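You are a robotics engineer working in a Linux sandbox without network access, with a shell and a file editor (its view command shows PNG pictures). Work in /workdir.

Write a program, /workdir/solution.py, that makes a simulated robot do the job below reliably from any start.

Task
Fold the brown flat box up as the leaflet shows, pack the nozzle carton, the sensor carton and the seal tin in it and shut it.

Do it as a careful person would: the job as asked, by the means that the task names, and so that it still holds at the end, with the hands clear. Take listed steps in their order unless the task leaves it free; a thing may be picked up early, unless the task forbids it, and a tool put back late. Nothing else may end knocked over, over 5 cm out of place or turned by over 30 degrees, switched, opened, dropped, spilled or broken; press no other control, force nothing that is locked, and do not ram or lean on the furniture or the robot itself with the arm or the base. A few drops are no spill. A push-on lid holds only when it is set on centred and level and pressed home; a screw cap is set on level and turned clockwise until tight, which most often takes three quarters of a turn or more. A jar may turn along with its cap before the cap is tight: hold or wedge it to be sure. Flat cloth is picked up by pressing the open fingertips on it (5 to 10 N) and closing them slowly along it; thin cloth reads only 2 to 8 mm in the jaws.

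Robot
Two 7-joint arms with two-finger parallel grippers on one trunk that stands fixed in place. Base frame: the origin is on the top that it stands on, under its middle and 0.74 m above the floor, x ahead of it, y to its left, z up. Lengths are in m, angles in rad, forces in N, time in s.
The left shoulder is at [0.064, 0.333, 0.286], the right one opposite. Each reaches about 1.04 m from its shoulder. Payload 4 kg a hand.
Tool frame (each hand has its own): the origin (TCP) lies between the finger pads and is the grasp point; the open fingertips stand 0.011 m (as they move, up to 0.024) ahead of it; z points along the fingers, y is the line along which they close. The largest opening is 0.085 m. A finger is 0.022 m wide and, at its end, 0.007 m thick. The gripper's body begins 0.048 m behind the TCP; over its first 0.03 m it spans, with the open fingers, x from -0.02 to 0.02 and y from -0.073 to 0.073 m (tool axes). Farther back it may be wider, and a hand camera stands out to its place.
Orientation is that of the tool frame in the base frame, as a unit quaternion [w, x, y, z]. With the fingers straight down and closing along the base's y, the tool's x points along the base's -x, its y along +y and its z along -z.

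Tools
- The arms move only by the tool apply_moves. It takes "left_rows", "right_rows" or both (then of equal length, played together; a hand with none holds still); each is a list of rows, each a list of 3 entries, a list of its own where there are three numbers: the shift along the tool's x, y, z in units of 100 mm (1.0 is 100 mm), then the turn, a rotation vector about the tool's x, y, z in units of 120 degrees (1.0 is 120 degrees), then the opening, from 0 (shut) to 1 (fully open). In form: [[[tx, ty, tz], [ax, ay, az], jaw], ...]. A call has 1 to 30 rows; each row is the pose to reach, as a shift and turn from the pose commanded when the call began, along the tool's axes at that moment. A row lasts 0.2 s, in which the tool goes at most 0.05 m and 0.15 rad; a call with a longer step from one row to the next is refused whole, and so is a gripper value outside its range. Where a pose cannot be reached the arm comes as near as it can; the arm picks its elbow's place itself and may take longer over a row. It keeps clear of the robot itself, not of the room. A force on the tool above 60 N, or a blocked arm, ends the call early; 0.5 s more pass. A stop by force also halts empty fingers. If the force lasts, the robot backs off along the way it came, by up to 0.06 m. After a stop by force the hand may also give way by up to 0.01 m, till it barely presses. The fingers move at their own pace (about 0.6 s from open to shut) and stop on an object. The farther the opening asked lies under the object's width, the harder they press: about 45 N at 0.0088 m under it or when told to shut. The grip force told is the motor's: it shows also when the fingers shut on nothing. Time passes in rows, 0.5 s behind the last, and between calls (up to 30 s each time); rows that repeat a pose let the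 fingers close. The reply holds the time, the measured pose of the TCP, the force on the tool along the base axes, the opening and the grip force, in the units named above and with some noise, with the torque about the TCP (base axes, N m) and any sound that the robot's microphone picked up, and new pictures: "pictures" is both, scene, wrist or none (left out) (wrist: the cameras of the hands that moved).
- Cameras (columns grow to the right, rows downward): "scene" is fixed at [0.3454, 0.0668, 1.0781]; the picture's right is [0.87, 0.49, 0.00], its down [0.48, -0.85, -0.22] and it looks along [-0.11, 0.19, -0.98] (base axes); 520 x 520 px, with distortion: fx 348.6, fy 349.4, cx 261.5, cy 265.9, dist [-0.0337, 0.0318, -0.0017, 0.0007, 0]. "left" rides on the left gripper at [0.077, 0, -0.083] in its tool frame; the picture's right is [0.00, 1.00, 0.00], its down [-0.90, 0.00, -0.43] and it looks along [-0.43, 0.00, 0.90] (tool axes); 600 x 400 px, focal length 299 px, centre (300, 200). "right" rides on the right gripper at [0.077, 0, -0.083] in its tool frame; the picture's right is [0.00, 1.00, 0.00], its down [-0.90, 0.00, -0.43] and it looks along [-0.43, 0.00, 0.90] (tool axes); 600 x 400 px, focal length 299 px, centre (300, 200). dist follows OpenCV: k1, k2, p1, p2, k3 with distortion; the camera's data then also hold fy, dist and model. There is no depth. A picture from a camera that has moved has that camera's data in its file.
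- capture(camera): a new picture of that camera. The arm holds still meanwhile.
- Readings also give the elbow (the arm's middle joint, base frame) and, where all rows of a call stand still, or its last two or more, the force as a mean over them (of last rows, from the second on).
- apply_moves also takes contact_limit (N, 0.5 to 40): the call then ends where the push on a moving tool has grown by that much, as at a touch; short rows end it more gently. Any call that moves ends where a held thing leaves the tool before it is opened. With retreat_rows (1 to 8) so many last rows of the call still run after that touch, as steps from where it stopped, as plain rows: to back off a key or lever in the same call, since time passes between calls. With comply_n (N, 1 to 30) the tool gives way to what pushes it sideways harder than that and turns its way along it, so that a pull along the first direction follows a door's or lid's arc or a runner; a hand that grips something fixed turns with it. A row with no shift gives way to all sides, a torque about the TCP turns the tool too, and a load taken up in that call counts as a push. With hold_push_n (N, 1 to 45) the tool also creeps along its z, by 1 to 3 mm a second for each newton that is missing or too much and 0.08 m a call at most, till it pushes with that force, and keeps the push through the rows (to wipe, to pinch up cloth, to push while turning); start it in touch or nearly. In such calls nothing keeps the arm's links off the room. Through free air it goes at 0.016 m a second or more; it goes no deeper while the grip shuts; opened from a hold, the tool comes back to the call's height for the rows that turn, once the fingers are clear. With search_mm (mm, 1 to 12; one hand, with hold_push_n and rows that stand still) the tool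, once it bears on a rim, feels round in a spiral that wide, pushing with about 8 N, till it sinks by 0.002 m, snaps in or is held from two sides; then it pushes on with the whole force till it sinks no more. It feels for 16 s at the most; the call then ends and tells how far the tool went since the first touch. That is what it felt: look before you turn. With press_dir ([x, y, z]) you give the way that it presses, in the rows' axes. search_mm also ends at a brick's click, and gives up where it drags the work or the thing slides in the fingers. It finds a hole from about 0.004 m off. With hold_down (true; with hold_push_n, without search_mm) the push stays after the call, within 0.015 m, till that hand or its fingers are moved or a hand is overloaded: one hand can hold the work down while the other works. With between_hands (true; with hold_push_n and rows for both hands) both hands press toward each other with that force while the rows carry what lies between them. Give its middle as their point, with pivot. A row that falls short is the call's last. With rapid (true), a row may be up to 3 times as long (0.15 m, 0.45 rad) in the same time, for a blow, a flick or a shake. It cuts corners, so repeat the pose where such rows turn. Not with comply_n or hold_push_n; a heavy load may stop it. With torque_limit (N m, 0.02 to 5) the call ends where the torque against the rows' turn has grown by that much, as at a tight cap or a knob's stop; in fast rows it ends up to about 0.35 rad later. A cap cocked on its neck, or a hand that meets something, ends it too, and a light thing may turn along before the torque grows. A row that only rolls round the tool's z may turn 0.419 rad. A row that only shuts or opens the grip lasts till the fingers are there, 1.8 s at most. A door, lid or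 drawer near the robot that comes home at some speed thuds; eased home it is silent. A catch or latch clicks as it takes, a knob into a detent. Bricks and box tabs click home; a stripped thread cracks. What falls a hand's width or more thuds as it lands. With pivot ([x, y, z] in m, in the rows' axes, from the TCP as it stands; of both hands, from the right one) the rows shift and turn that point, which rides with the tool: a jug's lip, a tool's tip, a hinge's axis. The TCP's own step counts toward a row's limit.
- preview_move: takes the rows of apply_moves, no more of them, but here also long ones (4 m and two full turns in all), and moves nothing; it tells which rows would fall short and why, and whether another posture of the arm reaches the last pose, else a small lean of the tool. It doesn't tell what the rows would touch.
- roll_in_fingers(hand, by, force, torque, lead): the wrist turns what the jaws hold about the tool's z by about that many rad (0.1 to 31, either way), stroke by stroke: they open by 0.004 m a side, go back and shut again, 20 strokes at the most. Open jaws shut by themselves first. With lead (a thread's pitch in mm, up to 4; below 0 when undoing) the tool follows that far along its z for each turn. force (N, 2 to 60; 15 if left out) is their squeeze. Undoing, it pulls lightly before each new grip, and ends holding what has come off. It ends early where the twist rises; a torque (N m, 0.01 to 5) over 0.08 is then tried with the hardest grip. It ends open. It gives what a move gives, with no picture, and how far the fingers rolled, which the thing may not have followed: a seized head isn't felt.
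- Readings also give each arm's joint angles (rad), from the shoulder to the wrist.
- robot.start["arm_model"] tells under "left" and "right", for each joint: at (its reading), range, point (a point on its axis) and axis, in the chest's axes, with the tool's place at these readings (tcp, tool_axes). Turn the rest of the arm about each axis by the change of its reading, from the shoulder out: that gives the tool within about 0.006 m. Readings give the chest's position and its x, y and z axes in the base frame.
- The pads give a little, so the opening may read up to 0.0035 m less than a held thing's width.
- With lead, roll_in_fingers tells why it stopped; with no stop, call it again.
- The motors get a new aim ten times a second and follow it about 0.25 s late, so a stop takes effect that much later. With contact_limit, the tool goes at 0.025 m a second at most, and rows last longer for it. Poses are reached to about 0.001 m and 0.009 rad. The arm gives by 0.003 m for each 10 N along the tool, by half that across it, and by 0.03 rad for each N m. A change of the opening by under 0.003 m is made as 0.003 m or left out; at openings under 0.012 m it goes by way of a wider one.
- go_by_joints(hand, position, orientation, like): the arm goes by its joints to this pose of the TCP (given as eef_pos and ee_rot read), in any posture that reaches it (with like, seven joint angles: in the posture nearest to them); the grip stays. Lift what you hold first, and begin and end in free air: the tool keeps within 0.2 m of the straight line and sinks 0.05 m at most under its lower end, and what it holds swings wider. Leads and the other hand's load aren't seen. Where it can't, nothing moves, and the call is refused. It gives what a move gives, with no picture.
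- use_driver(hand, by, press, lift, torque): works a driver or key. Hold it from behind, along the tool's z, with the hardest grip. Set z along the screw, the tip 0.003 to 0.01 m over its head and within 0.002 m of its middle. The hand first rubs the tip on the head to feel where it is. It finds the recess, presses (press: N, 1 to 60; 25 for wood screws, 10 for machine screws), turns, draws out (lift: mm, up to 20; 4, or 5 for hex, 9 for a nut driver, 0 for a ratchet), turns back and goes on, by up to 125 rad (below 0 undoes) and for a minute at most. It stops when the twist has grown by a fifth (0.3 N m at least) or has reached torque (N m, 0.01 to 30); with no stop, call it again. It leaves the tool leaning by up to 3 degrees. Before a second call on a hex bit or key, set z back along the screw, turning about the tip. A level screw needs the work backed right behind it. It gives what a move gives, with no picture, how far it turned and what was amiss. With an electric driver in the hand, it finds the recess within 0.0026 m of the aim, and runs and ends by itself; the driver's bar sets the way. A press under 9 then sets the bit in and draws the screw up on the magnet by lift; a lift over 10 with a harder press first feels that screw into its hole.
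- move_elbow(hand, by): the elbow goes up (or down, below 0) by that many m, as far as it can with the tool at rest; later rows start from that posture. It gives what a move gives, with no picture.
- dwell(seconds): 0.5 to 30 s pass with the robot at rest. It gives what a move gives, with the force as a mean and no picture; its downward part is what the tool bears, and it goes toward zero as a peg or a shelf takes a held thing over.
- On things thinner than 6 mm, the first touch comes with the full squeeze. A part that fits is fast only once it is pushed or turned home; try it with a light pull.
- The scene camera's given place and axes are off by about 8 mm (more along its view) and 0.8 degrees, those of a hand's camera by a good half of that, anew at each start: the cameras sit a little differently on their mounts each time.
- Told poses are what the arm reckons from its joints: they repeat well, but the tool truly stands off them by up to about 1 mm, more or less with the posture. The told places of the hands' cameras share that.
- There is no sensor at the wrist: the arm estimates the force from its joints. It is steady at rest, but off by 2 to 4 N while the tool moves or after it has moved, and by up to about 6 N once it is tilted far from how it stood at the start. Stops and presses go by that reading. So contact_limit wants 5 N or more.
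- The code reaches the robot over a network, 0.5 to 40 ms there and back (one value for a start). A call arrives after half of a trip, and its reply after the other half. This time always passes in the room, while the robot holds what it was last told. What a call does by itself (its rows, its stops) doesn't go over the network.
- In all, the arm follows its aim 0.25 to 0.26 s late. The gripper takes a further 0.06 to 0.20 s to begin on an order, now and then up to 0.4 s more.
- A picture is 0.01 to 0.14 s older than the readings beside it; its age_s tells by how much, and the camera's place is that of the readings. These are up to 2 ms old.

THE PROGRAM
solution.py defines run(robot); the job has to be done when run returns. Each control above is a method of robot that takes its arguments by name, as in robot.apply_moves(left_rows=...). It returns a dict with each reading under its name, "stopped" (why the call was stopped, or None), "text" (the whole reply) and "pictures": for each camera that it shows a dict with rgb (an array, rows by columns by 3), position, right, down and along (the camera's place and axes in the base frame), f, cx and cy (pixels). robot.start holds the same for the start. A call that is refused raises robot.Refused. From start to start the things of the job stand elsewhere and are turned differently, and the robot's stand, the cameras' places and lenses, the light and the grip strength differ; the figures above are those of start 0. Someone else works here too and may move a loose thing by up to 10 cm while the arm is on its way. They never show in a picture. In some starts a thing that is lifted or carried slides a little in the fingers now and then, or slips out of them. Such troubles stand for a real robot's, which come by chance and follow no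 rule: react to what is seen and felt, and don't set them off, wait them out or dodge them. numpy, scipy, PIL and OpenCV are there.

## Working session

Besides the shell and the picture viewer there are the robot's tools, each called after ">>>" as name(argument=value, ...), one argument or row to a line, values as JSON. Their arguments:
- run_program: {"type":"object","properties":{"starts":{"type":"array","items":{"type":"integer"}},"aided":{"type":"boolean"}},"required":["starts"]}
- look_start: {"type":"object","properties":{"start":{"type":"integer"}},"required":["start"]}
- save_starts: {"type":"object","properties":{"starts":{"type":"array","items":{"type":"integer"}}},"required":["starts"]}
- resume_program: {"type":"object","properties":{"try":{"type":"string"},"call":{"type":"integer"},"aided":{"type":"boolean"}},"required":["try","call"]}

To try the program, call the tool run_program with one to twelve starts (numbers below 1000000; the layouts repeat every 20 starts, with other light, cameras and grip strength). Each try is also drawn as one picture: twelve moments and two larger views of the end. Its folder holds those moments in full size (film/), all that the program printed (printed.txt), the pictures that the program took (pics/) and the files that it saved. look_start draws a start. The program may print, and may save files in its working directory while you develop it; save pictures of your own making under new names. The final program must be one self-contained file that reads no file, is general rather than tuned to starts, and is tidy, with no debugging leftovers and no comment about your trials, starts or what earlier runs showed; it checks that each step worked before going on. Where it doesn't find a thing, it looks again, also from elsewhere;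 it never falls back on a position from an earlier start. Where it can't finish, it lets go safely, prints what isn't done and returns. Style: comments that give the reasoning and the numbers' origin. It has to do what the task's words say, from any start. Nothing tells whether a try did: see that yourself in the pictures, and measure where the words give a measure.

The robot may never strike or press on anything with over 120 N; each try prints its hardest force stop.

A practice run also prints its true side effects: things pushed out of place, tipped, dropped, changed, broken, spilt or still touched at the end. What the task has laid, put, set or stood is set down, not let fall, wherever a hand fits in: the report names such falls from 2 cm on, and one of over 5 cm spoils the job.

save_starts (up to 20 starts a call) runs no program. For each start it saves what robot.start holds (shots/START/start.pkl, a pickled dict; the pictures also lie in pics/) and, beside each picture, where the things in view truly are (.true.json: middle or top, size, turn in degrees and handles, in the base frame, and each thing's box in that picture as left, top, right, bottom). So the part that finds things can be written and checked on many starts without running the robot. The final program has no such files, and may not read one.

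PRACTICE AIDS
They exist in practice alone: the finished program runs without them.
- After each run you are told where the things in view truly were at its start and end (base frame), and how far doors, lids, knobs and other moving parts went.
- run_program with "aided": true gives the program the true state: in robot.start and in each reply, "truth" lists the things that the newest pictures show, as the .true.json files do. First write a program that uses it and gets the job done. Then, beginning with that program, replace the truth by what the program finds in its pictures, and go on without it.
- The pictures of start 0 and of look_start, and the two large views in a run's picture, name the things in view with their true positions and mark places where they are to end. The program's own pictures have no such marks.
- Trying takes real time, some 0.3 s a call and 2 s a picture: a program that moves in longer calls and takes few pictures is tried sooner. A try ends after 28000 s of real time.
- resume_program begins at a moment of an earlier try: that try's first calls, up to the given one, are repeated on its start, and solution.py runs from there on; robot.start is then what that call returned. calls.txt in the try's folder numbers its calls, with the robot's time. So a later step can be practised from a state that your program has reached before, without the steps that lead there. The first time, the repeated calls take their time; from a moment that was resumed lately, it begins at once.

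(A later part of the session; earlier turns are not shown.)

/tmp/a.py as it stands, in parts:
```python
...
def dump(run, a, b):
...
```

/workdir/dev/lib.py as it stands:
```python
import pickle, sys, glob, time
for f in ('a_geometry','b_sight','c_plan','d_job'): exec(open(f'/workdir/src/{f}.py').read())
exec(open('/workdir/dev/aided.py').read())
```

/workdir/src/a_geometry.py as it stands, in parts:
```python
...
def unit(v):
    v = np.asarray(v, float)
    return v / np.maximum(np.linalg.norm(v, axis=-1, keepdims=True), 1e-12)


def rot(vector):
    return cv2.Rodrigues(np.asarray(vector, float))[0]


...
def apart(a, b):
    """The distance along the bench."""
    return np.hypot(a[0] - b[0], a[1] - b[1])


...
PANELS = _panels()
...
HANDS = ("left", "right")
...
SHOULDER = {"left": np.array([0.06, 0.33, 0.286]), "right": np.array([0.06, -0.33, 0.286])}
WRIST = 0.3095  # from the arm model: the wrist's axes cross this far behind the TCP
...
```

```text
start 79: the program ran to its end; ended at 1336 s after 677 calls; force stops 0; side effects: none; picture: runs/081_start79/film.png
truly, at the start (base frame, m): brown flat box middle [0.138, 0.144, 0.002], turned -170.0 degrees; nozzle carton middle [0.234, 0.364, 0.01], turned 148.0 degrees; brown flat box inside top [0.138, 0.142, 0.003], turned -170.0 degrees; sensor carton middle [0.29, -0.267, 0.01], turned -81.0 degrees; seal tin middle [0.17, 0.496, 0.01], turned -26.0 degrees; leaflet middle [0.435, 0.078, 0.133], turned -77.0 degrees; brown flat box left back ear middle [0.266, 0.06, 0.002], turned to 0.0 degrees (shut 90.0, open 0.0); brown flat box left lid wing middle [0.274, -0.045, 0.002], turned to 0.0 degrees (shut 90.0, open 0.0); brown flat box left side middle [0.247, 0.164, 0.002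], turned to 0.0 degrees (shut 90.0, open 0.0); brown flat box lid middle [0.175, -0.06, 0.002], turned to 0.0 degrees (shut 90.0, open 0.0); brown flat box back wall middle [0.157, 0.039, 0.002], turned to -0.0 degrees (shut 90.0, open 0.0); brown flat box lid flap middle [0.192, -0.155, 0.002], turned to 0.0 degrees (shut 90.0, open 0.0); brown flat box left front ear middle [0.228, 0.269, 0.002], turned to -0.0 degrees (shut 90.0, open 0.0); brown flat box front wall middle [0.119, 0.249, 0.002], turned to -0.0 degrees (shut 90.0, open 0.0); brown flat box wall top middle [0.114, 0.276, 0.002], turned to -0.0 degrees (shut 90.0, open 0.0)
truly, at the end (base frame, m): brown flat box middle [0.198, -0.056, 0.002], turned -167.0 degrees; brown flat box back wall middle [0.217, -0.136, 0.026], turned to 87.5 degrees (shut 90.0, open 0.0); brown flat box lid middle [0.2, -0.062, 0.051], turned to 92.3 degrees (shut 90.0, open 0.0); brown flat box left lid wing middle [0.278, -0.04, 0.032], turned to 92.1 degrees (shut 90.0, open 0.0); brown flat box right lid wing middle [0.119, -0.078, 0.032], turned to 91.2 degrees (shut 90.0, open 0.0); brown flat box left side middle [0.281, -0.036, 0.026], turned to 91.3 degrees (shut 90.0, open 0.0); brown flat box right side middle [0.114, -0.076, 0.026], turned to 90.4 degrees (shut 90.0, open 0.0); brown flat box wall top middle [0.18, 0.021, 0.051], turned to 81.4 degrees (shut 90.0, open 0.0); brown flat box inner wall middle [0.18, 0.017, 0.027], turned to 97.7 degrees (shut 90.0, open 0.0); brown flat box front wall middle [0.179, 0.024, 0.026], turned to 89.5 degrees (shut 90.0, open 0.0); leaflet middle [0.435, 0.078, 0.133], turned -77.0 degrees
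truly, parts that move: brown flat box left back ear turns from 90 (shut) to 0 (open) degrees: 0 at the start, -78.4 to 156 on the way, 90.4 at the end; brown flat box left lid wing turns from 90 (shut) to 0 (open) degrees: 0 at the start, 0 to 157.9 on the way, 92.1 at the end; brown flat box left side turns from 90 (shut) to 0 (open) degrees: 0 at the start, 0 to 160.9 on the way, 91.3 at the end; brown flat box lid turns from 90 (shut) to 0 (open) degrees: 0 at the start, -0.4 to 92.3 on the way, 92.3 at the end; brown flat box back wall turns from 90 (shut) to 0 (open) degrees: -0 at the start, -1.3 to 90.5 on the way, 87.5 at the end; brown flat box lid flap turns from 90 (shut) to 0 (open) degrees: 0 at the start, -0.1 to 118.1 on the way, 87.4 at the end; brown flat box left front ear turns from 90 (shut) to 0 (open) degrees: -0 at the start, -78.4 to 161.8 on the way, 89.6 at the end; brown flat box front wall turns from 90 (shut) to 0 (open) degrees: -0 at the start, -0 to 90.5 on the way, 89.5 at the end
survey t=78 [137. 145. 190.] ['nozzle carton', 'sensor carton', 'seal tin']
#96 slide[245 -200 190] moved[-2 9 -2]
#113 slide[245 -200 189] 
#132 slide[245 -200 188] moved[4 7 -3]
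#149 slide[215 -150 184] moved[5 8 -2]
#180 side+(l3) s+=83 fe+=-43 be+=-43 
#196 slide[185 -100 159] s+=90 
#227 side-(r11) s-=86 fe-=-43 be-=-43 
#262 fear-(l7) s-=92 fe-=94 
#283 fear+(l6) fe+=95 
#313 bear-(r3) s-=80 be-=91 moved[-3 9 0]
#330 slide[230 -100 215] s-=90 
#355 bear+(r7) be+=95 
#375 front(l7) front=23 
#401 inner(l19) front=52 top=51 inner=64 fe+=90 fe-=90 SEEN inner=46 top=64
#432 inner(l20) front=90 top=74 inner=105 
#455 seat top=81 inner=98 heard: click, click
#482 flap(r17) flap=68 
#511 wing+(r6) w+=91 
#524 slide[200 -50 194] 
#565 wing-(r10) w-=92 
#589 NOZZ(l4) 
#613 SENS(l6) 
#636 SEAL(l11) 
#654 back(r9) back=23 flap=54 
#677 lid(r9) back=88 lid=92 flap=87 be+=91 
DONE t=1336

start 66: the program ran to its end; ended at 1279 s after 639 calls; force stops 0; side effects: none; picture: runs/081_start66/film.png
truly, at the start (base frame, m): brown flat box middle [0.155, 0.162, 0.002], turned 179.0 degrees; nozzle carton middle [0.273, 0.38, 0.01], turned 118.0 degrees; brown flat box inside top [0.155, 0.16, 0.003], turned 179.0 degrees; sensor carton middle [0.027, -0.197, 0.01], turned 17.0 degrees; seal tin middle [0.191, 0.504, 0.01], turned -48.0 degrees; leaflet middle [0.476, 0.032, 0.133], turned -89.0 degrees; brown flat box left back ear middle [0.265, 0.055, 0.002], turned to 0.0 degrees (shut 90.0, open 0.0); brown flat box left lid wing middle [0.253, -0.05, 0.002], turned to 0.0 degrees (shut 90.0, open 0.0); brown flat box left side middle [0.266, 0.16, 0.002], turned to 0.0 degrees (shut 90.0, open 0.0); brown flat box back wall middle [0.154, 0.056, 0.002], turned to -0.0 degrees (shut 90.0, open 0.0); brown flat box lid middle [0.152, -0.045, 0.002], turned to 0.0 degrees (shut 90.0, open 0.0); brown flat box lid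 flap middle [0.151, -0.142, 0.002], turned to 0.0 degrees (shut 90.0, open 0.0); brown flat box left front ear middle [0.268, 0.268, 0.002], turned to -0.0 degrees (shut 90.0, open 0.0); brown flat box right lid wing middle [0.051, -0.047, 0.002], turned to 0.0 degrees (shut 90.0, open 0.0); brown flat box right back ear middle [0.043, 0.058, 0.002], turned to 0.0 degrees (shut 90.0, open 0.0); brown flat box front wall middle [0.157, 0.268, 0.002], turned to -0.0 degrees (shut 90.0, open 0.0)
truly, at the end (base frame, m): brown flat box lid middle [0.251, 0.042, 0.051], turned to 91.7 degrees (shut 90.0, open 0.0); brown flat box back wall middle [0.251, -0.033, 0.026], turned to 87.7 degrees (shut 90.0, open 0.0); leaflet middle [0.477, 0.033, 0.133], turned -88.0 degrees; brown flat box left lid wing middle [0.332, 0.045, 0.033], turned to 93.3 degrees (shut 90.0, open 0.0); brown flat box left side middle [0.337, 0.049, 0.026], turned to 90.7 degrees (shut 90.0, open 0.0); brown flat box right lid wing middle [0.171, 0.046, 0.033], turned to 95.0 degrees (shut 90.0, open 0.0); brown flat box wall top middle [0.251, 0.128, 0.051], turned to 81.1 degrees (shut 90.0, open 0.0); brown flat box right side middle [0.165, 0.05, 0.026], turned to 90.6 degrees (shut 90.0, open 0.0); brown flat box inner wall middle [0.251, 0.124, 0.027], turned to 98.0 degrees (shut 90.0, open 0.0); brown flat box front wall middle [0.252, 0.131, 0.026], turned to 89.5 degrees (shut 90.0, open 0.0)
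truly, parts that move: brown flat box left back ear turns from 90 (shut) to 0 (open) degrees: 0 at the start, -78.9 to 163.2 on the way, 92.8 at the end; brown flat box left lid wing turns from 90 (shut) to 0 (open) degrees: 0 at the start, 0 to 159.6 on the way, 93.3 at the end; brown flat box left side turns from 90 (shut) to 0 (open) degrees: 0 at the start, 0 to 161.2 on the way, 90.7 at the end; brown flat box back wall turns from 90 (shut) to 0 (open) degrees: -0 at the start, -1.7 to 90.6 on the way, 87.7 at the end; brown flat box lid turns from 90 (shut) to 0 (open) degrees: 0 at the start, -1 to 91.7 on the way, 91.7 at the end; brown flat box lid flap turns from 90 (shut) to 0 (open) degrees: 0 at the start, 0 to 115.9 on the way, 88 at the end; brown flat box left front ear turns from 90 (shut) to 0 (open) degrees: -0 at the start, -78.8 to 159.8 on the way, 89.6 at the end; brown flat box right lid wing turns from 90 (shut) to 0 (open) degrees: 0 at the start, 0 to 162 on the way, 95 at the end
survey t=77 [156. 163. 179.] ['nozzle carton', 'sensor carton', 'seal tin']
#93 side-(l4) s-=84 fe-=-44 be-=-44 
#108 slide[275 -175 201] s-=90 
#140 side+(l11) s+=80 fe+=-26 be+=-30 moved[9 4 -1]
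#166 fear+(l18) s+=87 fe+=94 
#189 bear-(r11) be-=96 
#212 bear+(r7) be+=60 moved[-17 16 -7]
#233 bear+(r5) be+=94 
#249 slide[230 -75 194] 
#273 fear-(l18) fe-=93 
#295 front(l9) front=23 
#323 inner(l16) front=90 top=75 inner=104 fe+=90 fe-=90 
#336 seat top=81 inner=98 heard: click, click
#360 flap(r15) flap=66 
#390 wing-(r6) w-=7 
#422 wing-(r6) w-=93 
#436 slide[245 50 180] 
#471 wing+(l15) w+=95 moved[6 0 -1]
#498 NOZZ(l8) 
#531 SENS(l6) 
Looking again: the seal tin is not in the fingers.
#548 SEAL(l11) 
 #565 found seal at[ 96 -383 12] tilt0 true tilt0 err[-1 0 1]
#591 SEAL(l-0) 
#612 back(r11) CONFIRM[2 3] back=23 flap=54 
#639 lid(r6) back=88 lid=92 flap=88 
DONE t=1279

start 69: the program ran to its end; ended at 1419 s after 739 calls; force stops 1, the hardest at 60 N; side effects: none; picture: runs/081_start69/film.png
truly, at the start (base frame, m): brown flat box middle [0.153, -0.007, 0.002], turned -173.0 degrees; nozzle carton middle [0.187, 0.333, 0.01], turned -164.0 degrees; brown flat box inside top [0.153, -0.009, 0.003], turned -173.0 degrees; sensor carton middle [0.31, -0.507, 0.01], turned 53.0 degrees; seal tin middle [0.104, 0.237, 0.01], turned -148.0 degrees; leaflet middle [0.439, 0.006, 0.133], turned -87.0 degrees; brown flat box left front ear middle [0.251, 0.113, 0.002], turned to -0.0 degrees (shut 90.0, open 0.0); brown flat box left lid wing middle [0.277, -0.204, 0.002], turned to 0.0 degrees (shut 90.0, open 0.0); brown flat box left back ear middle [0.275, -0.099, 0.002], turned to 0.0 degrees (shut 90.0, open 0.0); brown flat box left side middle [0.264, 0.006, 0.002], turned to 0.0 degrees (shut 90.0, open 0.0); brown flat box inner wall middle [0.135, 0.154, 0.002], turned to 0.0 degrees (shut 90.0, open 0.0); brown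 flat box wall top middle [0.138, 0.126, 0.002], turned to -0.0 degrees (shut 90.0, open 0.0); brown flat box front wall middle [0.141, 0.099, 0.002], turned to -0.0 degrees (shut 90.0, open 0.0); brown flat box lid middle [0.177, -0.213, 0.002], turned to 0.0 degrees (shut 90.0, open 0.0); brown flat box lid flap middle [0.188, -0.309, 0.002], turned to 0.0 degrees (shut 90.0, open 0.0); brown flat box back wall middle [0.165, -0.112, 0.002], turned to -0.0 degrees (shut 90.0, open 0.0)
truly, at the end (base frame, m): brown flat box middle [0.185, -0.1, 0.002], turned -173.0 degrees; brown flat box left back ear middle [0.252, -0.17, 0.026], turned to 91.8 degrees (shut 90.0, open 0.0); brown flat box lid middle [0.185, -0.107, 0.051], turned to 92.3 degrees (shut 90.0, open 0.0); brown flat box back wall middle [0.194, -0.182, 0.026], turned to 87.6 degrees (shut 90.0, open 0.0); brown flat box left lid wing middle [0.266, -0.095, 0.032], turned to 92.8 degrees (shut 90.0, open 0.0); brown flat box left side middle [0.27, -0.09, 0.026], turned to 90.7 degrees (shut 90.0, open 0.0); brown flat box wall top middle [0.175, -0.022, 0.051], turned to 81.7 degrees (shut 90.0, open 0.0); brown flat box right lid wing middle [0.105, -0.114, 0.032], turned to 95.2 degrees (shut 90.0, open 0.0); brown flat box lid flap middle [0.176, -0.031, 0.031], turned to 87.4 degrees (shut 90.0, open 0.0); leaflet middle [0.439, 0.006, 0.133], turned -87.0 degrees; brown flat box right side middle [0.099, -0.111, 0.026], turned to 91.2 degrees (shut 90.0, open 0.0); brown flat box inner wall middle [0.176, -0.026, 0.027], turned to 97.3 degrees (shut 90.0, open 0.0); brown flat box front wall middle [0.175, -0.019, 0.026], turned to 89.5 degrees (shut 90.0, open 0.0)
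truly, parts that move: brown flat box left front ear turns from 90 (shut) to 0 (open) degrees: -0 at the start, -77.5 to 162.7 on the way, 89.6 at the end; brown flat box left lid wing turns from 90 (shut) to 0 (open) degrees: 0 at the start, 0 to 159 on the way, 92.8 at the end; brown flat box left back ear turns from 90 (shut) to 0 (open) degrees: 0 at the start, -77.4 to 159.3 on the way, 91.8 at the end; brown flat box left side turns from 90 (shut) to 0 (open) degrees: 0 at the start, 0 to 160.6 on the way, 90.7 at the end; brown flat box inner wall turns from 90 (shut) to 0 (open) degrees: 0 at the start, 0 to 109.7 on the way, 97.3 at the end; brown flat box wall top turns from 90 (shut) to 0 (open) degrees: -0 at the start, -0.2 to 98.4 on the way, 81.7 at the end; brown flat box front wall turns from 90 (shut) to 0 (open) degrees: -0 at the start, -0.1 to 90.6 on the way, 89.5 at the end; brown flat box lid turns from 90 (shut) to 0 (open) degrees: 0 at the start, -0.5 to 92.3 on the way, 92.3 at the end
survey t=76 [154.  -7. 186.] ['nozzle carton', 'sensor carton', 'seal tin']
#80 slide[200 -100 186] moved[6 8 -3]
#101 slide[200 -125 183] 
#122 slide[185 -125 182] 
#158 side+(l5) s+=83 fe+=-44 be+=-44 
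#174 slide[155 -75 145] s+=90 
#203 side-(r4) s-=86 fe-=-42 be-=-42 
   !! #213 stopped in row 28 (left hand): the force on the tool passed its limit at 60 N (the readings are from after the stop); the commande
Looking again: stopped in row 28 (left hand): the force on the tool passed its limit at 60 N (the readings are from after the stop).
#224 fear-(r10) fe-=44 
#257 fear-(l12) s-=92 fe-=95 
#276 slide[200 -50 173] 
#299 bear-(r16) s-=86 be-=92 
#322 fear+(l9) fe+=100 
#338 slide[215 25 173] fe+=95 s-=90 
#364 bear+(r7) be+=96 
#378 slide[200 -100 194] 
#401 front(l9) front=24 
#431 inner(l11) front=90 top=76 inner=103 fe+=90 fe-=90 
#448 seat top=81 inner=98 heard: click, click
#478 flap(r11) flap=66 
#508 wing-(r6) 
#524 slide[185 50 187] w-=20 
#557 wing+(l15) w+=95 
#573 slide[230 -100 187] 
#606 wing-(r9) w-=93 
#620 slide[185 -100 187] 
#640 NOZZ(l5) 
#664 SENS(r4) 
#688 SEAL(r8) 
#712 back(r6) back=22 flap=54 
#739 lid(r5) back=88 lid=92 flap=87 
DONE t=1419

start 77: the program ran to its end; ended at 1209 s after 592 calls; force stops 1, the hardest at 60 N; side effects: none; picture: runs/081_start77/film.png
truly, at the start (base frame, m): brown flat box middle [0.171, 0.069, 0.002], turned 167.0 degrees; nozzle carton middle [0.308, 0.299, 0.01], turned 36.0 degrees; brown flat box inside top [0.171, 0.068, 0.003], turned 167.0 degrees; sensor carton middle [0.185, -0.435, 0.01], turned -164.0 degrees; seal tin middle [0.243, 0.417, 0.01], turned 5.0 degrees; leaflet middle [0.497, 0.003, 0.133], turned -83.0 degrees; brown flat box left side middle [0.279, 0.044, 0.002], turned to 0.0 degrees (shut 90.0, open 0.0); brown flat box left back ear middle [0.255, -0.059, 0.002], turned to 0.0 degrees (shut 90.0, open 0.0); brown flat box left front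 ear middle [0.304, 0.148, 0.002], turned to -0.0 degrees (shut 90.0, open 0.0); brown flat box left lid wing middle [0.221, -0.159, 0.002], turned to 0.0 degrees (shut 90.0, open 0.0); brown flat box back wall middle [0.147, -0.034, 0.002], turned to -0.0 degrees (shut 90.0, open 0.0); brown flat box front wall middle [0.196, 0.173, 0.002], turned to -0.0 degrees (shut 90.0, open 0.0); brown flat box lid middle [0.123, -0.132, 0.002], turned to 0.0 degrees (shut 90.0, open 0.0); brown flat box wall top middle [0.202, 0.2, 0.002], turned to -0.0 degrees (shut 90.0, open 0.0); brown flat box inner wall middle [0.208, 0.227, 0.002], turned to 0.0 degrees (shut 90.0, open 0.0)
truly, at the end (base frame, m): brown flat box back wall middle [0.236, -0.034, 0.026], turned to 87.8 degrees (shut 90.0, open 0.0); brown flat box lid middle [0.236, 0.042, 0.052], turned to 91.4 degrees (shut 90.0, open 0.0); brown flat box left lid wing middle [0.317, 0.045, 0.033], turned to 94.0 degrees (shut 90.0, open 0.0); leaflet middle [0.497, 0.003, 0.133], turned -83.0 degrees; brown flat box left side middle [0.322, 0.048, 0.026], turned to 91.4 degrees (shut 90.0, open 0.0); brown flat box right lid wing middle [0.156, 0.046, 0.033], turned to 94.4 degrees (shut 90.0, open 0.0); brown flat box right side middle [0.15, 0.049, 0.026], turned to 90.9 degrees (shut 90.0, open 0.0); brown flat box wall top middle [0.237, 0.127, 0.051], turned to 81.2 degrees (shut 90.0, open 0.0); brown flat box lid flap middle [0.237, 0.119, 0.032], turned to 88.3 degrees (shut 90.0, open 0.0); brown flat box inner wall middle [0.237, 0.123, 0.027], turned to 97.8 degrees (shut 90.0, open 0.0); brown flat box front wall middle [0.237, 0.131, 0.026], turned to 89.5 degrees (shut 90.0, open 0.0)
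truly, parts that move: brown flat box left side turns from 90 (shut) to 0 (open) degrees: 0 at the start, 0 to 159.5 on the way, 91.4 at the end; brown flat box left back ear turns from 90 (shut) to 0 (open) degrees: 0 at the start, -67.6 to 160.9 on the way, 93.2 at the end; brown flat box left front ear turns from 90 (shut) to 0 (open) degrees: -0 at the start, -74.1 to 163 on the way, 89.6 at the end; brown flat box left lid wing turns from 90 (shut) to 0 (open) degrees: 0 at the start, 0 to 160.8 on the way, 94 at the end; brown flat box back wall turns from 90 (shut) to 0 (open) degrees: -0 at the start, -0.2 to 90.6 on the way, 87.8 at the end; brown flat box front wall turns from 90 (shut) to 0 (open) degrees: -0 at the start, -0.1 to 90.4 on the way, 89.5 at the end; brown flat box lid turns from 90 (shut) to 0 (open) degrees: 0 at the start, -0.4 to 91.4 on the way, 91.4 at the end; brown flat box wall top turns from 90 (shut) to 0 (open) degrees: -0 at the start, -0.2 to 97.3 on the way, 81.2 at the end
survey t=82 [171.  69. 167.] ['nozzle carton', 'sensor carton', 'seal tin']
#106 side-(r10) s-=86 fe-=-41 be-=-37 
#121 slide[245 -100 194] 
   !! #136 stopped in row 1 (right hand): the force on the tool passed its limit at 60 N (the readings are from after the stop); the commande
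Looking again: stopped in row 1 (right hand): the force on the tool passed its limit at 60 N (the readings are from after the stop).
#146 side+(l14) moved[10 4 0]
#176 side+(l13) s+=84 fe+=-43 be+=-43 
#201 fear+(l18) fe+=93 
#223 fear-(l18) fe-=95 
#237 slide[245 25 173] 
#264 bear-(r18) s-=86 be-=94 
#290 bear+(r10) be+=96 
#304 slide[230 -75 194] 
#323 front(l9) front=24 
#351 inner(l16) front=90 top=76 inner=103 s-=92 fe-=90 
#366 seat top=81 inner=98 heard: click, click
#391 flap(r15) flap=66 
#422 wing-(r5) w-=94 
#436 slide[230 50 180] 
#470 wing+(l15) w+=94 
#501 NOZZ(l14) 
#527 SENS(r-3) 
#548 SEAL(l11) 
#567 back(r11) back=23 flap=54 
#592 lid(r6) back=88 lid=91 flap=88 
DONE t=1208

start 78: the program ran to its end; ended at 1300 s after 644 calls; force stops 0; side effects: none; picture: runs/081_start78/film.png
truly, at the start (base frame, m): brown flat box middle [0.142, 0.131, 0.002], turned -173.0 degrees; nozzle carton middle [0.309, 0.386, 0.01], turned -166.0 degrees; brown flat box inside top [0.142, 0.129, 0.003], turned -173.0 degrees; sensor carton middle [0.32, -0.278, 0.01], turned 134.0 degrees; seal tin middle [0.151, 0.532, 0.01], turned 4.0 degrees; leaflet middle [0.448, 0.084, 0.133], turned -72.0 degrees; brown flat box left back ear middle [0.265, 0.04, 0.002], turned to 0.0 degrees (shut 90.0, open 0.0); brown flat box left lid wing middle [0.268, -0.065, 0.002], turned to 0.0 degrees (shut 90.0, open 0.0); brown flat box left side middle [0.252, 0.145, 0.002], turned to 0.0 degrees (shut 90.0, open 0.0); brown flat box back wall middle [0.155, 0.025, 0.002], turned to -0.0 degrees (shut 90.0, open 0.0); brown flat box lid middle [0.168, -0.075, 0.002], turned to 0.0 degrees (shut 90.0, open 0.0); brown flat box lid flap middle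 [0.18, -0.171, 0.002], turned to 0.0 degrees (shut 90.0, open 0.0); brown flat box left front ear middle [0.238, 0.251, 0.002], turned to -0.0 degrees (shut 90.0, open 0.0)
truly, at the end (base frame, m): brown flat box middle [0.23, 0.022, 0.002], turned -173.0 degrees; brown flat box inside top [0.23, 0.02, 0.003], turned -173.0 degrees; brown flat box back wall middle [0.24, -0.06, 0.026], turned to 87.6 degrees (shut 90.0, open 0.0); brown flat box lid middle [0.231, 0.015, 0.05], turned to 92.9 degrees (shut 90.0, open 0.0); brown flat box left lid wing middle [0.311, 0.028, 0.031], turned to 92.4 degrees (shut 90.0, open 0.0); brown flat box left side middle [0.315, 0.032, 0.026], turned to 91.4 degrees (shut 90.0, open 0.0); brown flat box right lid wing middle [0.151, 0.009, 0.031], turned to 94.8 degrees (shut 90.0, open 0.0); brown flat box right side middle [0.144, 0.012, 0.026], turned to 90.7 degrees (shut 90.0, open 0.0); leaflet middle [0.448, 0.084, 0.133], turned -72.0 degrees; brown flat box wall top middle [0.221, 0.1, 0.051], turned to 81.7 degrees (shut 90.0, open 0.0); brown flat box lid flap middle [0.222, 0.092, 0.029], turned to 86.8 degrees (shut 90.0, open 0.0); brown flat box inner wall middle [0.221, 0.096, 0.027], turned to 97.4 degrees (shut 90.0, open 0.0); brown flat box front wall middle [0.22, 0.103, 0.026], turned to 89.5 degrees (shut 90.0, open 0.0)
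truly, parts that move: brown flat box left back ear turns from 90 (shut) to 0 (open) degrees: 0 at the start, -78.9 to 155.7 on the way, 89.8 at the end; brown flat box left lid wing turns from 90 (shut) to 0 (open) degrees: 0 at the start, 0 to 158.2 on the way, 92.4 at the end; brown flat box left side turns from 90 (shut) to 0 (open) degrees: 0 at the start, 0 to 161.1 on the way, 91.4 at the end; brown flat box back wall turns from 90 (shut) to 0 (open) degrees: -0 at the start, -0.8 to 90.5 on the way, 87.6 at the end; brown flat box lid turns from 90 (shut) to 0 (open) degrees: 0 at the start, -0.5 to 92.9 on the way, 92.9 at the end; brown flat box lid flap turns from 90 (shut) to 0 (open) degrees: 0 at the start, 0 to 116.3 on the way, 86.8 at the end; brown flat box left front ear turns from 90 (shut) to 0 (open) degrees: -0 at the start, -78.9 to 161.9 on the way, 89.6 at the end; brown flat box inner wall turns from 90 (shut) to 0 (open) degrees: 0 at the start, 0 to 109.3 on the way, 97.4 at the end
survey t=77 [142. 132. 187.] ['nozzle carton', 'sensor carton', 'seal tin']
#94 slide[245 -150 187] moved[-3 19 -2]
#112 slide[245 -150 185] 
#132 slide[245 -150 183] 
#151 slide[230 -150 180] moved[8 8 -3]
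#186 side+(l8) s+=85 fe+=-43 be+=-43 
#202 slide[200 -75 166] s+=90 
#233 side-(r17) s-=84 fe-=-44 be-=-44 
#258 bear-(r15) be-=90 
#294 fear-(l13) s-=91 fe-=95 
#317 fear+(l6) fe+=92 
#332 slide[260 -100 215] 
#353 bear+(r13) be+=95 
#378 front(l9) front=22 
#407 inner(l20) front=90 top=75 inner=104 fe-=90 
#424 seat top=82 inner=98 heard: click, click
#451 flap(r16) flap=67 
#477 wing+(r8) w+=95 
#491 slide[230 25 187] 
#529 wing-(r11) w-=92 
#552 NOZZ(l14) 
#576 SENS(l6) 
#599 SEAL(l13) 
#619 back(r12) back=23 flap=55 
#644 lid(r9) back=88 lid=93 flap=87 
DONE t=1300

start 72: the program ran to its end; ended at 1326 s after 655 calls; force stops 0; side effects: none; picture: runs/081_start72/film.png
truly, at the start (base frame, m): brown flat box middle [0.072, -0.149, 0.002], turned 175.0 degrees; nozzle carton middle [0.005, 0.18, 0.01], turned -168.0 degrees; brown flat box inside top [0.072, -0.151, 0.003], turned 175.0 degrees; sensor carton middle [0.235, -0.487, 0.01], turned -53.0 degrees; leaflet middle [0.406, -0.242, 0.133], turned -92.0 degrees; brown flat box left front ear middle [0.193, -0.053, 0.002], turned to -0.0 degrees (shut 90.0, open 0.0); brown flat box left side middle [0.183, -0.16, 0.002], turned to 0.0 degrees (shut 90.0, open 0.0); brown flat box wall top middle [0.085, -0.015, 0.002], turned to -0.0 degrees (shut 90.0, open 0.0); brown flat box inner wall middle [0.087, 0.012, 0.002], turned to 0.0 degrees (shut 90.0, open 0.0); brown flat box front wall middle [0.082, -0.043, 0.002], turned to -0.0 degrees (shut 90.0, open 0.0); brown flat box left back ear middle [0.172, -0.265, 0.002], turned to 0.0 degrees (shut 90.0, open 0.0); brown flat box left lid wing middle [0.152, -0.368, 0.002], turned to 0.0 degrees (shut 90.0, open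 0.0)
truly, at the end (base frame, m): brown flat box inside top [0.214, -0.053, 0.003], turned 180.0 degrees; brown flat box lid middle [0.214, -0.058, 0.052], turned to 91.4 degrees (shut 90.0, open 0.0); brown flat box right lid wing middle [0.134, -0.054, 0.033], turned to 95.3 degrees (shut 90.0, open 0.0); brown flat box right side middle [0.128, -0.051, 0.026], turned to 90.3 degrees (shut 90.0, open 0.0); brown flat box wall top middle [0.214, 0.028, 0.051], turned to 80.8 degrees (shut 90.0, open 0.0); brown flat box back wall middle [0.214, -0.134, 0.026], turned to 87.7 degrees (shut 90.0, open 0.0); brown flat box lid flap middle [0.214, 0.019, 0.033], turned to 88.2 degrees (shut 90.0, open 0.0); brown flat box inner wall middle [0.214, 0.024, 0.027], turned to 98.2 degrees (shut 90.0, open 0.0); brown flat box front wall middle [0.215, 0.031, 0.026], turned to 89.5 degrees (shut 90.0, open 0.0); brown flat box left lid wing middle [0.294, -0.055, 0.033], turned to 96.3 degrees (shut 90.0, open 0.0); brown flat box left side middle [0.301, -0.051, 0.026], turned to 90.2 degrees (shut 90.0, open 0.0); leaflet middle [0.406, -0.242, 0.133], turned -92.0 degrees
truly, parts that move: brown flat box left front ear turns from 90 (shut) to 0 (open) degrees: -0 at the start, -77.8 to 160.7 on the way, 89.6 at the end; brown flat box left side turns from 90 (shut) to 0 (open) degrees: 0 at the start, 0 to 160.6 on the way, 90.2 at the end; brown flat box wall top turns from 90 (shut) to 0 (open) degrees: -0 at the start, -0.3 to 85.4 on the way, 80.8 at the end; brown flat box inner wall turns from 90 (shut) to 0 (open) degrees: 0 at the start, 0 to 109.7 on the way, 98.2 at the end; brown flat box front wall turns from 90 (shut) to 0 (open) degrees: -0 at the start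, -0 to 90 on the way, 89.5 at the end; brown flat box left back ear turns from 90 (shut) to 0 (open) degrees: 0 at the start, -77.7 to 161.8 on the way, 93 at the end; brown flat box left lid wing turns from 90 (shut) to 0 (open) degrees: 0 at the start, 0 to 164.5 on the way, 96.3 at the end; brown flat box lid flap turns from 90 (shut) to 0 (open) degrees: 0 at the start, 0 to 117.8 on the way, 88.2 at the end
survey t=76 [  73. -150.  175.] ['nozzle carton', 'sensor carton', 'seal tin']
#90 side-(r-3) s-=83 fe-=-42 be-=-43 
Looking again: the seal tin is not in the fingers.
#104 SEAL(r20) 
 #116 found seal at[ -69 -285 12] tilt0 true tilt0 err[ 2 -3 1]
#146 slide[290 125 124] s-=90 
#188 side+(l11) s+=84 fe+=-26 be+=-32 
#229 fear-(l18) fe-=93 
#254 bear-(r18) be-=94 
#283 bear+(r18) s+=90 be+=95 
#309 fear+(l18) fe+=95 
#342 front(l6) front=23 
#371 inner(l20) front=90 top=72 inner=107 fe+=90 s-=90 SEEN top=80 inner=99
#381 seat top=81 inner=98 heard: click, click
#398 slide[230 300 194] 
#430 wing-(l17) w-=96 
#458 flap(r14) flap=65 
#490 wing+(r14) w+=95 
#506 slide[215 225 180] 
#541 NOZZ(r15) 
#568 SENS(r4) 
#588 SEAL(r15) 
#612 back(r16) back=23 flap=53 
#630 slide[215 -50 180] 
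#655 lid(r10) back=88 lid=91 flap=88 
DONE t=1326

start 63: the program ran to its end; ended at 1163 s after 555 calls; force stops 0; side effects: none; picture: runs/081_start63/film.png
truly, at the start (base frame, m): brown flat box middle [0.183, -0.046, 0.002], turned 158.0 degrees; nozzle carton middle [0.003, 0.117, 0.01], turned -75.0 degrees; brown flat box inside top [0.182, -0.048, 0.003], turned 158.0 degrees; sensor carton middle [0.129, -0.553, 0.01], turned -160.0 degrees; seal tin middle [0.143, 0.219, 0.01], turned 8.0 degrees; brown flat box left front ear middle [0.326, 0.011, 0.002], turned to -0.0 degrees (shut 90.0, open 0.0); leaflet middle [0.499, -0.177, 0.133], turned -91.0 degrees; brown flat box left side middle [0.285, -0.088, 0.002], turned to 0.0 degrees (shut 90.0, open 0.0); brown flat box wall top middle [0.234, 0.078, 0.002], turned to -0.0 degrees (shut 90.0, open 0.0); brown flat box front wall middle [0.223, 0.052, 0.002], turned to -0.0 degrees (shut 90.0, open 0.0); brown flat box inner wall middle [0.244, 0.103, 0.002], turned to 0.0 degrees (shut 90.0, open 0.0); brown flat box left back ear middle [0.245, -0.186, 0.002], turned to 0.0 degrees (shut 90.0, open 0.0); brown flat box right front ear middle [0.121, 0.096, 0.002], turned to -0.0 degrees (shut 90.0, open 0.0); brown flat box back wall middle [0.142, -0.144, 0.002], turned to -0.0 degrees (shut 90.0, open 0.0); brown flat box right side middle [0.08, -0.004, 0.002], turned to 0.0 degrees (shut 90.0, open 0.0); brown flat box left lid wing middle [0.196, -0.279, 0.002], turned to 0.0 degrees (shut 90.0, open 0.0)
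truly, at the end (base frame, m): leaflet middle [0.499, -0.177, 0.133], turned -91.0 degrees; brown flat box lid middle [0.305, -0.059, 0.05], turned to 92.7 degrees (shut 90.0, open 0.0); brown flat box left lid wing middle [0.385, -0.055, 0.031], turned to 95.4 degrees (shut 90.0, open 0.0); brown flat box left side middle [0.391, -0.051, 0.026], turned to 91.4 degrees (shut 90.0, open 0.0); brown flat box back wall middle [0.305, -0.134, 0.026], turned to 87.8 degrees (shut 90.0, open 0.0); brown flat box wall top middle [0.305, 0.027, 0.051], turned to 80.9 degrees (shut 90.0, open 0.0); brown flat box lid flap middle [0.305, 0.019, 0.029], turned to 87.0 degrees (shut 90.0, open 0.0); brown flat box inner wall middle [0.305, 0.023, 0.027], turned to 98.2 degrees (shut 90.0, open 0.0); brown flat box front wall middle [0.305, 0.03, 0.026], turned to 89.5 degrees (shut 90.0, open 0.0); brown flat box right lid wing middle [0.225, -0.056, 0.031], turned to 94.2 degrees (shut 90.0, open 0.0); brown flat box right side middle [0.219, -0.052, 0.026], turned to 90.2 degrees (shut 90.0, open 0.0)
truly, parts that move: brown flat box left front ear turns from 90 (shut) to 0 (open) degrees: -0 at the start, -78.7 to 162.7 on the way, 89.6 at the end; brown flat box left side turns from 90 (shut) to 0 (open) degrees: 0 at the start, 0 to 160.9 on the way, 91.4 at the end; brown flat box wall top turns from 90 (shut) to 0 (open) degrees: -0 at the start, -0 to 92.9 on the way, 80.9 at the end; brown flat box front wall turns from 90 (shut) to 0 (open) degrees: -0 at the start, -0 to 90.4 on the way, 89.5 at the end; brown flat box inner wall turns from 90 (shut) to 0 (open) degrees: 0 at the start, 0 to 109.4 on the way, 98.2 at the end; brown flat box left back ear turns from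 90 (shut) to 0 (open) degrees: 0 at the start, -78.7 to 163 on the way, 93.7 at the end; brown flat box right front ear turns from 90 (shut) to 0 (open) degrees: -0 at the start, -77.1 to 161.9 on the way, 89.6 at the end; brown flat box back wall turns from 90 (shut) to 0 (open) degrees: -0 at the start, -0.2 to 90.7 on the way, 87.8 at the end
survey t=85 [184. -45. 158.] ['nozzle carton', 'sensor carton', 'seal tin']
#99 side-(r16) s-=84 fe-=-44 be-=-44 
#118 slide[275 25 166] s-=90 
#147 side+(l15) s+=83 fe+=-42 be+=-43 
#173 bear+(r18) s+=91 be+=95 
#201 fear-(l18) fe-=95 
#228 bear-(r12) be-=96 
#261 fear+(l7) fe+=94 
#285 front(l6) front=23 
#307 inner(l20) front=90 top=74 inner=105 fe+=90 fe-=90 
#319 seat top=81 inner=98 heard: click, click
#354 wing+(l14) w+=94 
#383 flap(r13) flap=66 
#398 slide[275 100 159] 
#429 wing-(r16) w-=96 
#451 NOZZ(r13) 
#481 SENS(r2) 
#498 SEAL(r15) 
#517 back(r11) back=24 flap=54 
#531 slide[305 -50 180] 
#555 lid(r19) back=88 lid=93 flap=87 
DONE t=1163
```

```bash
cd /workdir; cat > dev/holdstop.py <<'E'
exec(open('/workdir/dev/lib.py').read())
rows = []
for f in sorted(sum((glob.glob('runs/%s_*/trace.pkl' % a) for a in sys.argv[1:]), [])):
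    T = pickle.load(open(f, 'rb')); seq = []
    for t in T + [dict(tag='end', k='x')]:
        if t['tag'] in PANELS and t['k'] != 'capture': seq.append(t); continue
        if t['tag'] in PANELS or not seq: continue
        name = seq[0]['tag']; pl = [s for s in seq][-1]['place']
        both = [s for s in seq if max(s['left_eef_pos'][2], s['right_eef_pos'][2]) < 0.12]
        first = [s for s in seq if min(s['left_eef_pos'][2], s['right_eef_pos'][2]) < 0.06]
        if both and first:
            h = min(HANDS, key=lambda h: first[0][h + '_eef_pos'][2]); s = both[0]
            w, x, y, z = s[h + '_ee_rot']; R = Rotation.from_quat([x, y, z, w]).as_matrix()
            out = rot(Z * pl[2]) @ PANELS[name].outward
            creep = max(apart(b[h + '_eef_pos'], s[h + '_eef_pos']) for b in both)
            stop = any(b['stopped'] and 'passed its' in b['stopped'] for b in seq)
            wr = np.linalg.norm((np.array(s[h + '_eef_pos']) - WRIST * R[:, 2] - SHOULDER[h]))
            rad_ = unit((np.array(s[h + '_eef_pos']) - SHOULDER[h]) * [1, 1, 0])
            rows.append((name, f[5:16], s['n'], h[0], R[:, 2] @ out, abs(R[:, 1] @ out), s[h + '_contact_force'][2], max(b[h + '_contact_force'][2] for b in both), creep * 1000, wr, rad_ @ out, stop))
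        seq = []
pickle.dump(rows, open('/tmp/rows.pkl', 'wb'))
for r in sorted(rows, key=lambda r: r[4]):
    if r[0].startswith('side') or r[-1]: print('%s %s #%d %s z.out %.2f y.out %.2f F %.0f max %.0f creep %.0f wrist %.2f radial %.1f %s' % (*r[:-1], 'STOP' * r[-1]))
E
python dev/holdstop.py 077 081
```

```text
front ear- 081_start69 #213 l z.out -0.01 y.out 0.00 F 4 max 4 creep 0 wrist 0.42 radial -0.8 STOP
side+ 081_start66 #118 r z.out -0.01 y.out 0.01 F 27 max 27 creep 7 wrist 0.30 radial -0.9 
side- 081_start71 #162 l z.out -0.00 y.out 1.00 F 31 max 37 creep 5 wrist 0.24 radial -1.0 
side- 077_start51 #162 l z.out -0.00 y.out 1.00 F 27 max 27 creep 6 wrist 0.24 radial -1.0 
side+ 077_start52 #166 r z.out -0.00 y.out 0.00 F 24 max 25 creep 3 wrist 0.53 radial 0.4 
side+ 077_start56 #143 r z.out 0.00 y.out 0.00 F 22 max 23 creep 4 wrist 0.54 radial 0.4 
side+ 081_start72 #158 r z.out 0.00 y.out 0.00 F 23 max 23 creep 4 wrist 0.53 radial 0.4 
side- 081_start74 #73 r z.out 0.00 y.out 0.00 F 26 max 27 creep 5 wrist 0.37 radial 0.1 
side- 077_start56 #69 r z.out 0.00 y.out 0.00 F 26 max 27 creep 4 wrist 0.29 radial 0.3 
side- 081_start77 #78 l z.out 0.01 y.out 0.00 F 29 max 30 creep 3 wrist 0.29 radial 0.5 
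side- 081_start69 #183 l z.out 0.14 y.out 0.71 F 25 max 25 creep 7 wrist 0.46 radial 0.6 
side+ 081_start67 #151 l z.out 0.14 y.out 0.71 F 28 max 28 creep 3 wrist 0.27 radial -0.9 STOP
side+ 081_start67 #170 l z.out 0.14 y.out 0.71 F 23 max 23 creep 8 wrist 0.28 radial -0.8 
side+ 081_start64 #131 l z.out 0.14 y.out 0.70 F 27 max 27 creep 4 wrist 0.28 radial -0.9 STOP
side+ 081_start68 #126 l z.out 0.14 y.out 0.71 F 28 max 28 creep 8 wrist 0.36 radial -0.9 
side+ 077_start45 #163 l z.out 0.14 y.out 0.71 F 27 max 27 creep 7 wrist 0.28 radial -0.9 STOP
side+ 081_start79 #159 r z.out 0.14 y.out 0.71 F 27 max 27 creep 7 wrist 0.26 radial -0.6 
side+ 077_start45 #138 l z.out 0.14 y.out 0.70 F 30 max 30 creep 1 wrist 0.28 radial -0.8 STOP
side+ 081_start64 #157 l z.out 0.14 y.out 0.71 F 26 max 26 creep 1 wrist 0.30 radial -0.8 STOP
side+ 081_start77 #154 r z.out 0.14 y.out 0.71 F 30 max 30 creep 9 wrist 0.33 radial -0.9 
side+ 081_start77 #132 r z.out 0.14 y.out 0.71 F 24 max 24 creep 7 wrist 0.32 radial -0.8 STOP
side+ 081_start64 #182 l z.out 0.15 y.out 0.71 F 29 max 29 creep 7 wrist 0.29 radial -0.9 
side+ 077_start41 #122 r z.out 0.20 y.out 0.00 F 26 max 26 creep 6 wrist 0.29 radial -0.7 
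side+ 081_start63 #128 r z.out 0.20 y.out 0.00 F 27 max 27 creep 6 wrist 0.44 radial -0.4 
side- 077_start40 #125 l z.out 0.20 y.out 0.00 F 26 max 26 creep 8 wrist 0.31 radial -0.8 
side+ 077_start48 #127 r z.out 0.20 y.out 0.00 F 30 max 30 creep 5 wrist 0.31 radial -0.8 
side+ 081_start74 #128 r z.out 0.20 y.out 0.00 F 24 max 24 creep 7 wrist 0.46 radial -0.3 
side- 077_start42 #136 l z.out 0.20 y.out 0.00 F 27 max 27 creep 7 wrist 0.46 radial -0.4 
side+ 077_start43 #126 r z.out 0.20 y.out 0.00 F 27 max 27 creep 6 wrist 0.44 radial -0.4 
side- 077_start52 #73 l z.out 0.20 y.out 0.00 F 25 max 25 creep 7 wrist 0.47 radial 0.1 
side- 077_start53 #121 l z.out 0.20 y.out 0.00 F 27 max 27 creep 7 wrist 0.46 radial -0.5 
side- 077_start50 #141 l z.out 0.20 y.out 0.00 F 25 max 25 creep 6 wrist 0.46 radial -0.5 
side- 077_start45 #76 r z.out 0.20 y.out 0.00 F 26 max 26 creep 6 wrist 0.46 radial 0.2 
side+ 077_start42 #84 l z.out 0.20 y.out 0.00 F 26 max 28 creep 5 wrist 0.35 radial 0.5 
side+ 077_start55 #70 r z.out 0.21 y.out 0.00 F 27 max 27 creep 3 wrist 0.44 radial 0.4 
side- 081_start78 #212 l z.out 0.21 y.out 0.00 F 26 max 26 creep 4 wrist 0.42 radial 0.5 
side+ 077_start45 #190 l z.out 0.21 y.out 0.00 F 24 max 24 creep 8 wrist 0.33 radial -0.9 
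side- 081_start66 #71 r z.out 0.21 y.out 0.00 F 26 max 26 creep 6 wrist 0.47 radial 0.1 
side- 081_start64 #83 r z.out 0.21 y.out 0.00 F 26 max 27 creep 4 wrist 0.44 radial 0.1 
side+ 081_start71 #105 r z.out 0.21 y.out 0.01 F 28 max 28 creep 7 wrist 0.44 radial 0.1 
side+ 077_start51 #108 r z.out 0.21 y.out 0.00 F 25 max 25 creep 6 wrist 0.45 radial 0.1 
side- 081_start79 #206 l z.out 0.21 y.out 0.01 F 30 max 30 creep 3 wrist 0.41 radial 0.5 
side- 077_start41 #72 l z.out 0.21 y.out 0.00 F 29 max 29 creep 5 wrist 0.42 radial 0.3 
side+ 077_start53 #73 r z.out 0.21 y.out 0.00 F 27 max 28 creep 3 wrist 0.37 radial 0.6 
side- 081_start67 #72 l z.out 0.21 y.out 0.00 F 21 max 21 creep 7 wrist 0.47 radial 0.0 
side- 081_start72 #69 l z.out 0.21 y.out 0.00 F 24 max 24 creep 6 wrist 0.47 radial 0.1 
side- 077_start43 #75 l z.out 0.21 y.out 0.00 F 29 max 32 creep 3 wrist 0.32 radial 0.7 
side+ 077_start40 #78 r z.out 0.21 y.out 0.00 F 24 max 24 creep 4 wrist 0.46 radial 0.4 
side- 081_start68 #77 l z.out 0.21 y.out 0.00 F 28 max 28 creep 3 wrist 0.30 radial 0.8 
side- 077_start48 #78 l z.out 0.21 y.out 0.00 F 28 max 28 creep 3 wrist 0.30 radial 0.8 
side- 081_start63 #77 l z.out 0.21 y.out 0.00 F 28 max 29 creep 3 wrist 0.32 radial 0.7 
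side+ 081_start69 #135 r z.out 0.40 y.out 0.00 F 30 max 31 creep 6 wrist 0.36 radial -0.6 
side+ 081_start78 #164 r z.out 0.41 y.out 0.00 F 27 max 27 creep 8 wrist 0.37 radial -0.7 
side- 077_start55 #104 l z.out 0.41 y.out 0.00 F 30 max 30 creep 6 wrist 0.35 radial -0.6 
side+ 077_start50 #93 l z.out 0.42 y.out 0.00 F 21 max 23 creep 6 wrist 0.48 radial 0.6 
```

```bash
cd /workdir; cat > /tmp/a.py <<'E'
exec(open('/workdir/dev/lib.py').read())
for run in ('081_start67', '081_start66'):
    T=pickle.load(open('runs/%s/records.pkl' % run,'rb')); last=None
    for r in T:
        l = r['truth'][3]
        if l is not None and (last is None or np.abs(l-last).max()>0.0015): print(run, r['n'], r['tag'], l.round(3), 'seen', np.round(r['leaflet'],3), r['place'] is not None and r['place'].round(3)); last=l
E
python /tmp/a.py
```

```text
081_start67 13  [ 0.323 -0.133  0.314] seen [2 0 0] False
081_start67 419 confirm [ 0.323 -0.148  0.332] seen [ 0.321 -0.134  0.311] [0.249 0.176 2.14 ]
081_start67 537 confirm [ 0.325 -0.148  0.332] seen [ 0.321 -0.134  0.311] [0.171 0.101 2.895]
081_start66 21  [0.38  0.03  0.017] seen [2 0 0] False
081_start66 186 look [0.381 0.03  0.035] seen [0.379 0.031 0.027] [ 0.288 -0.171  3.473]
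```

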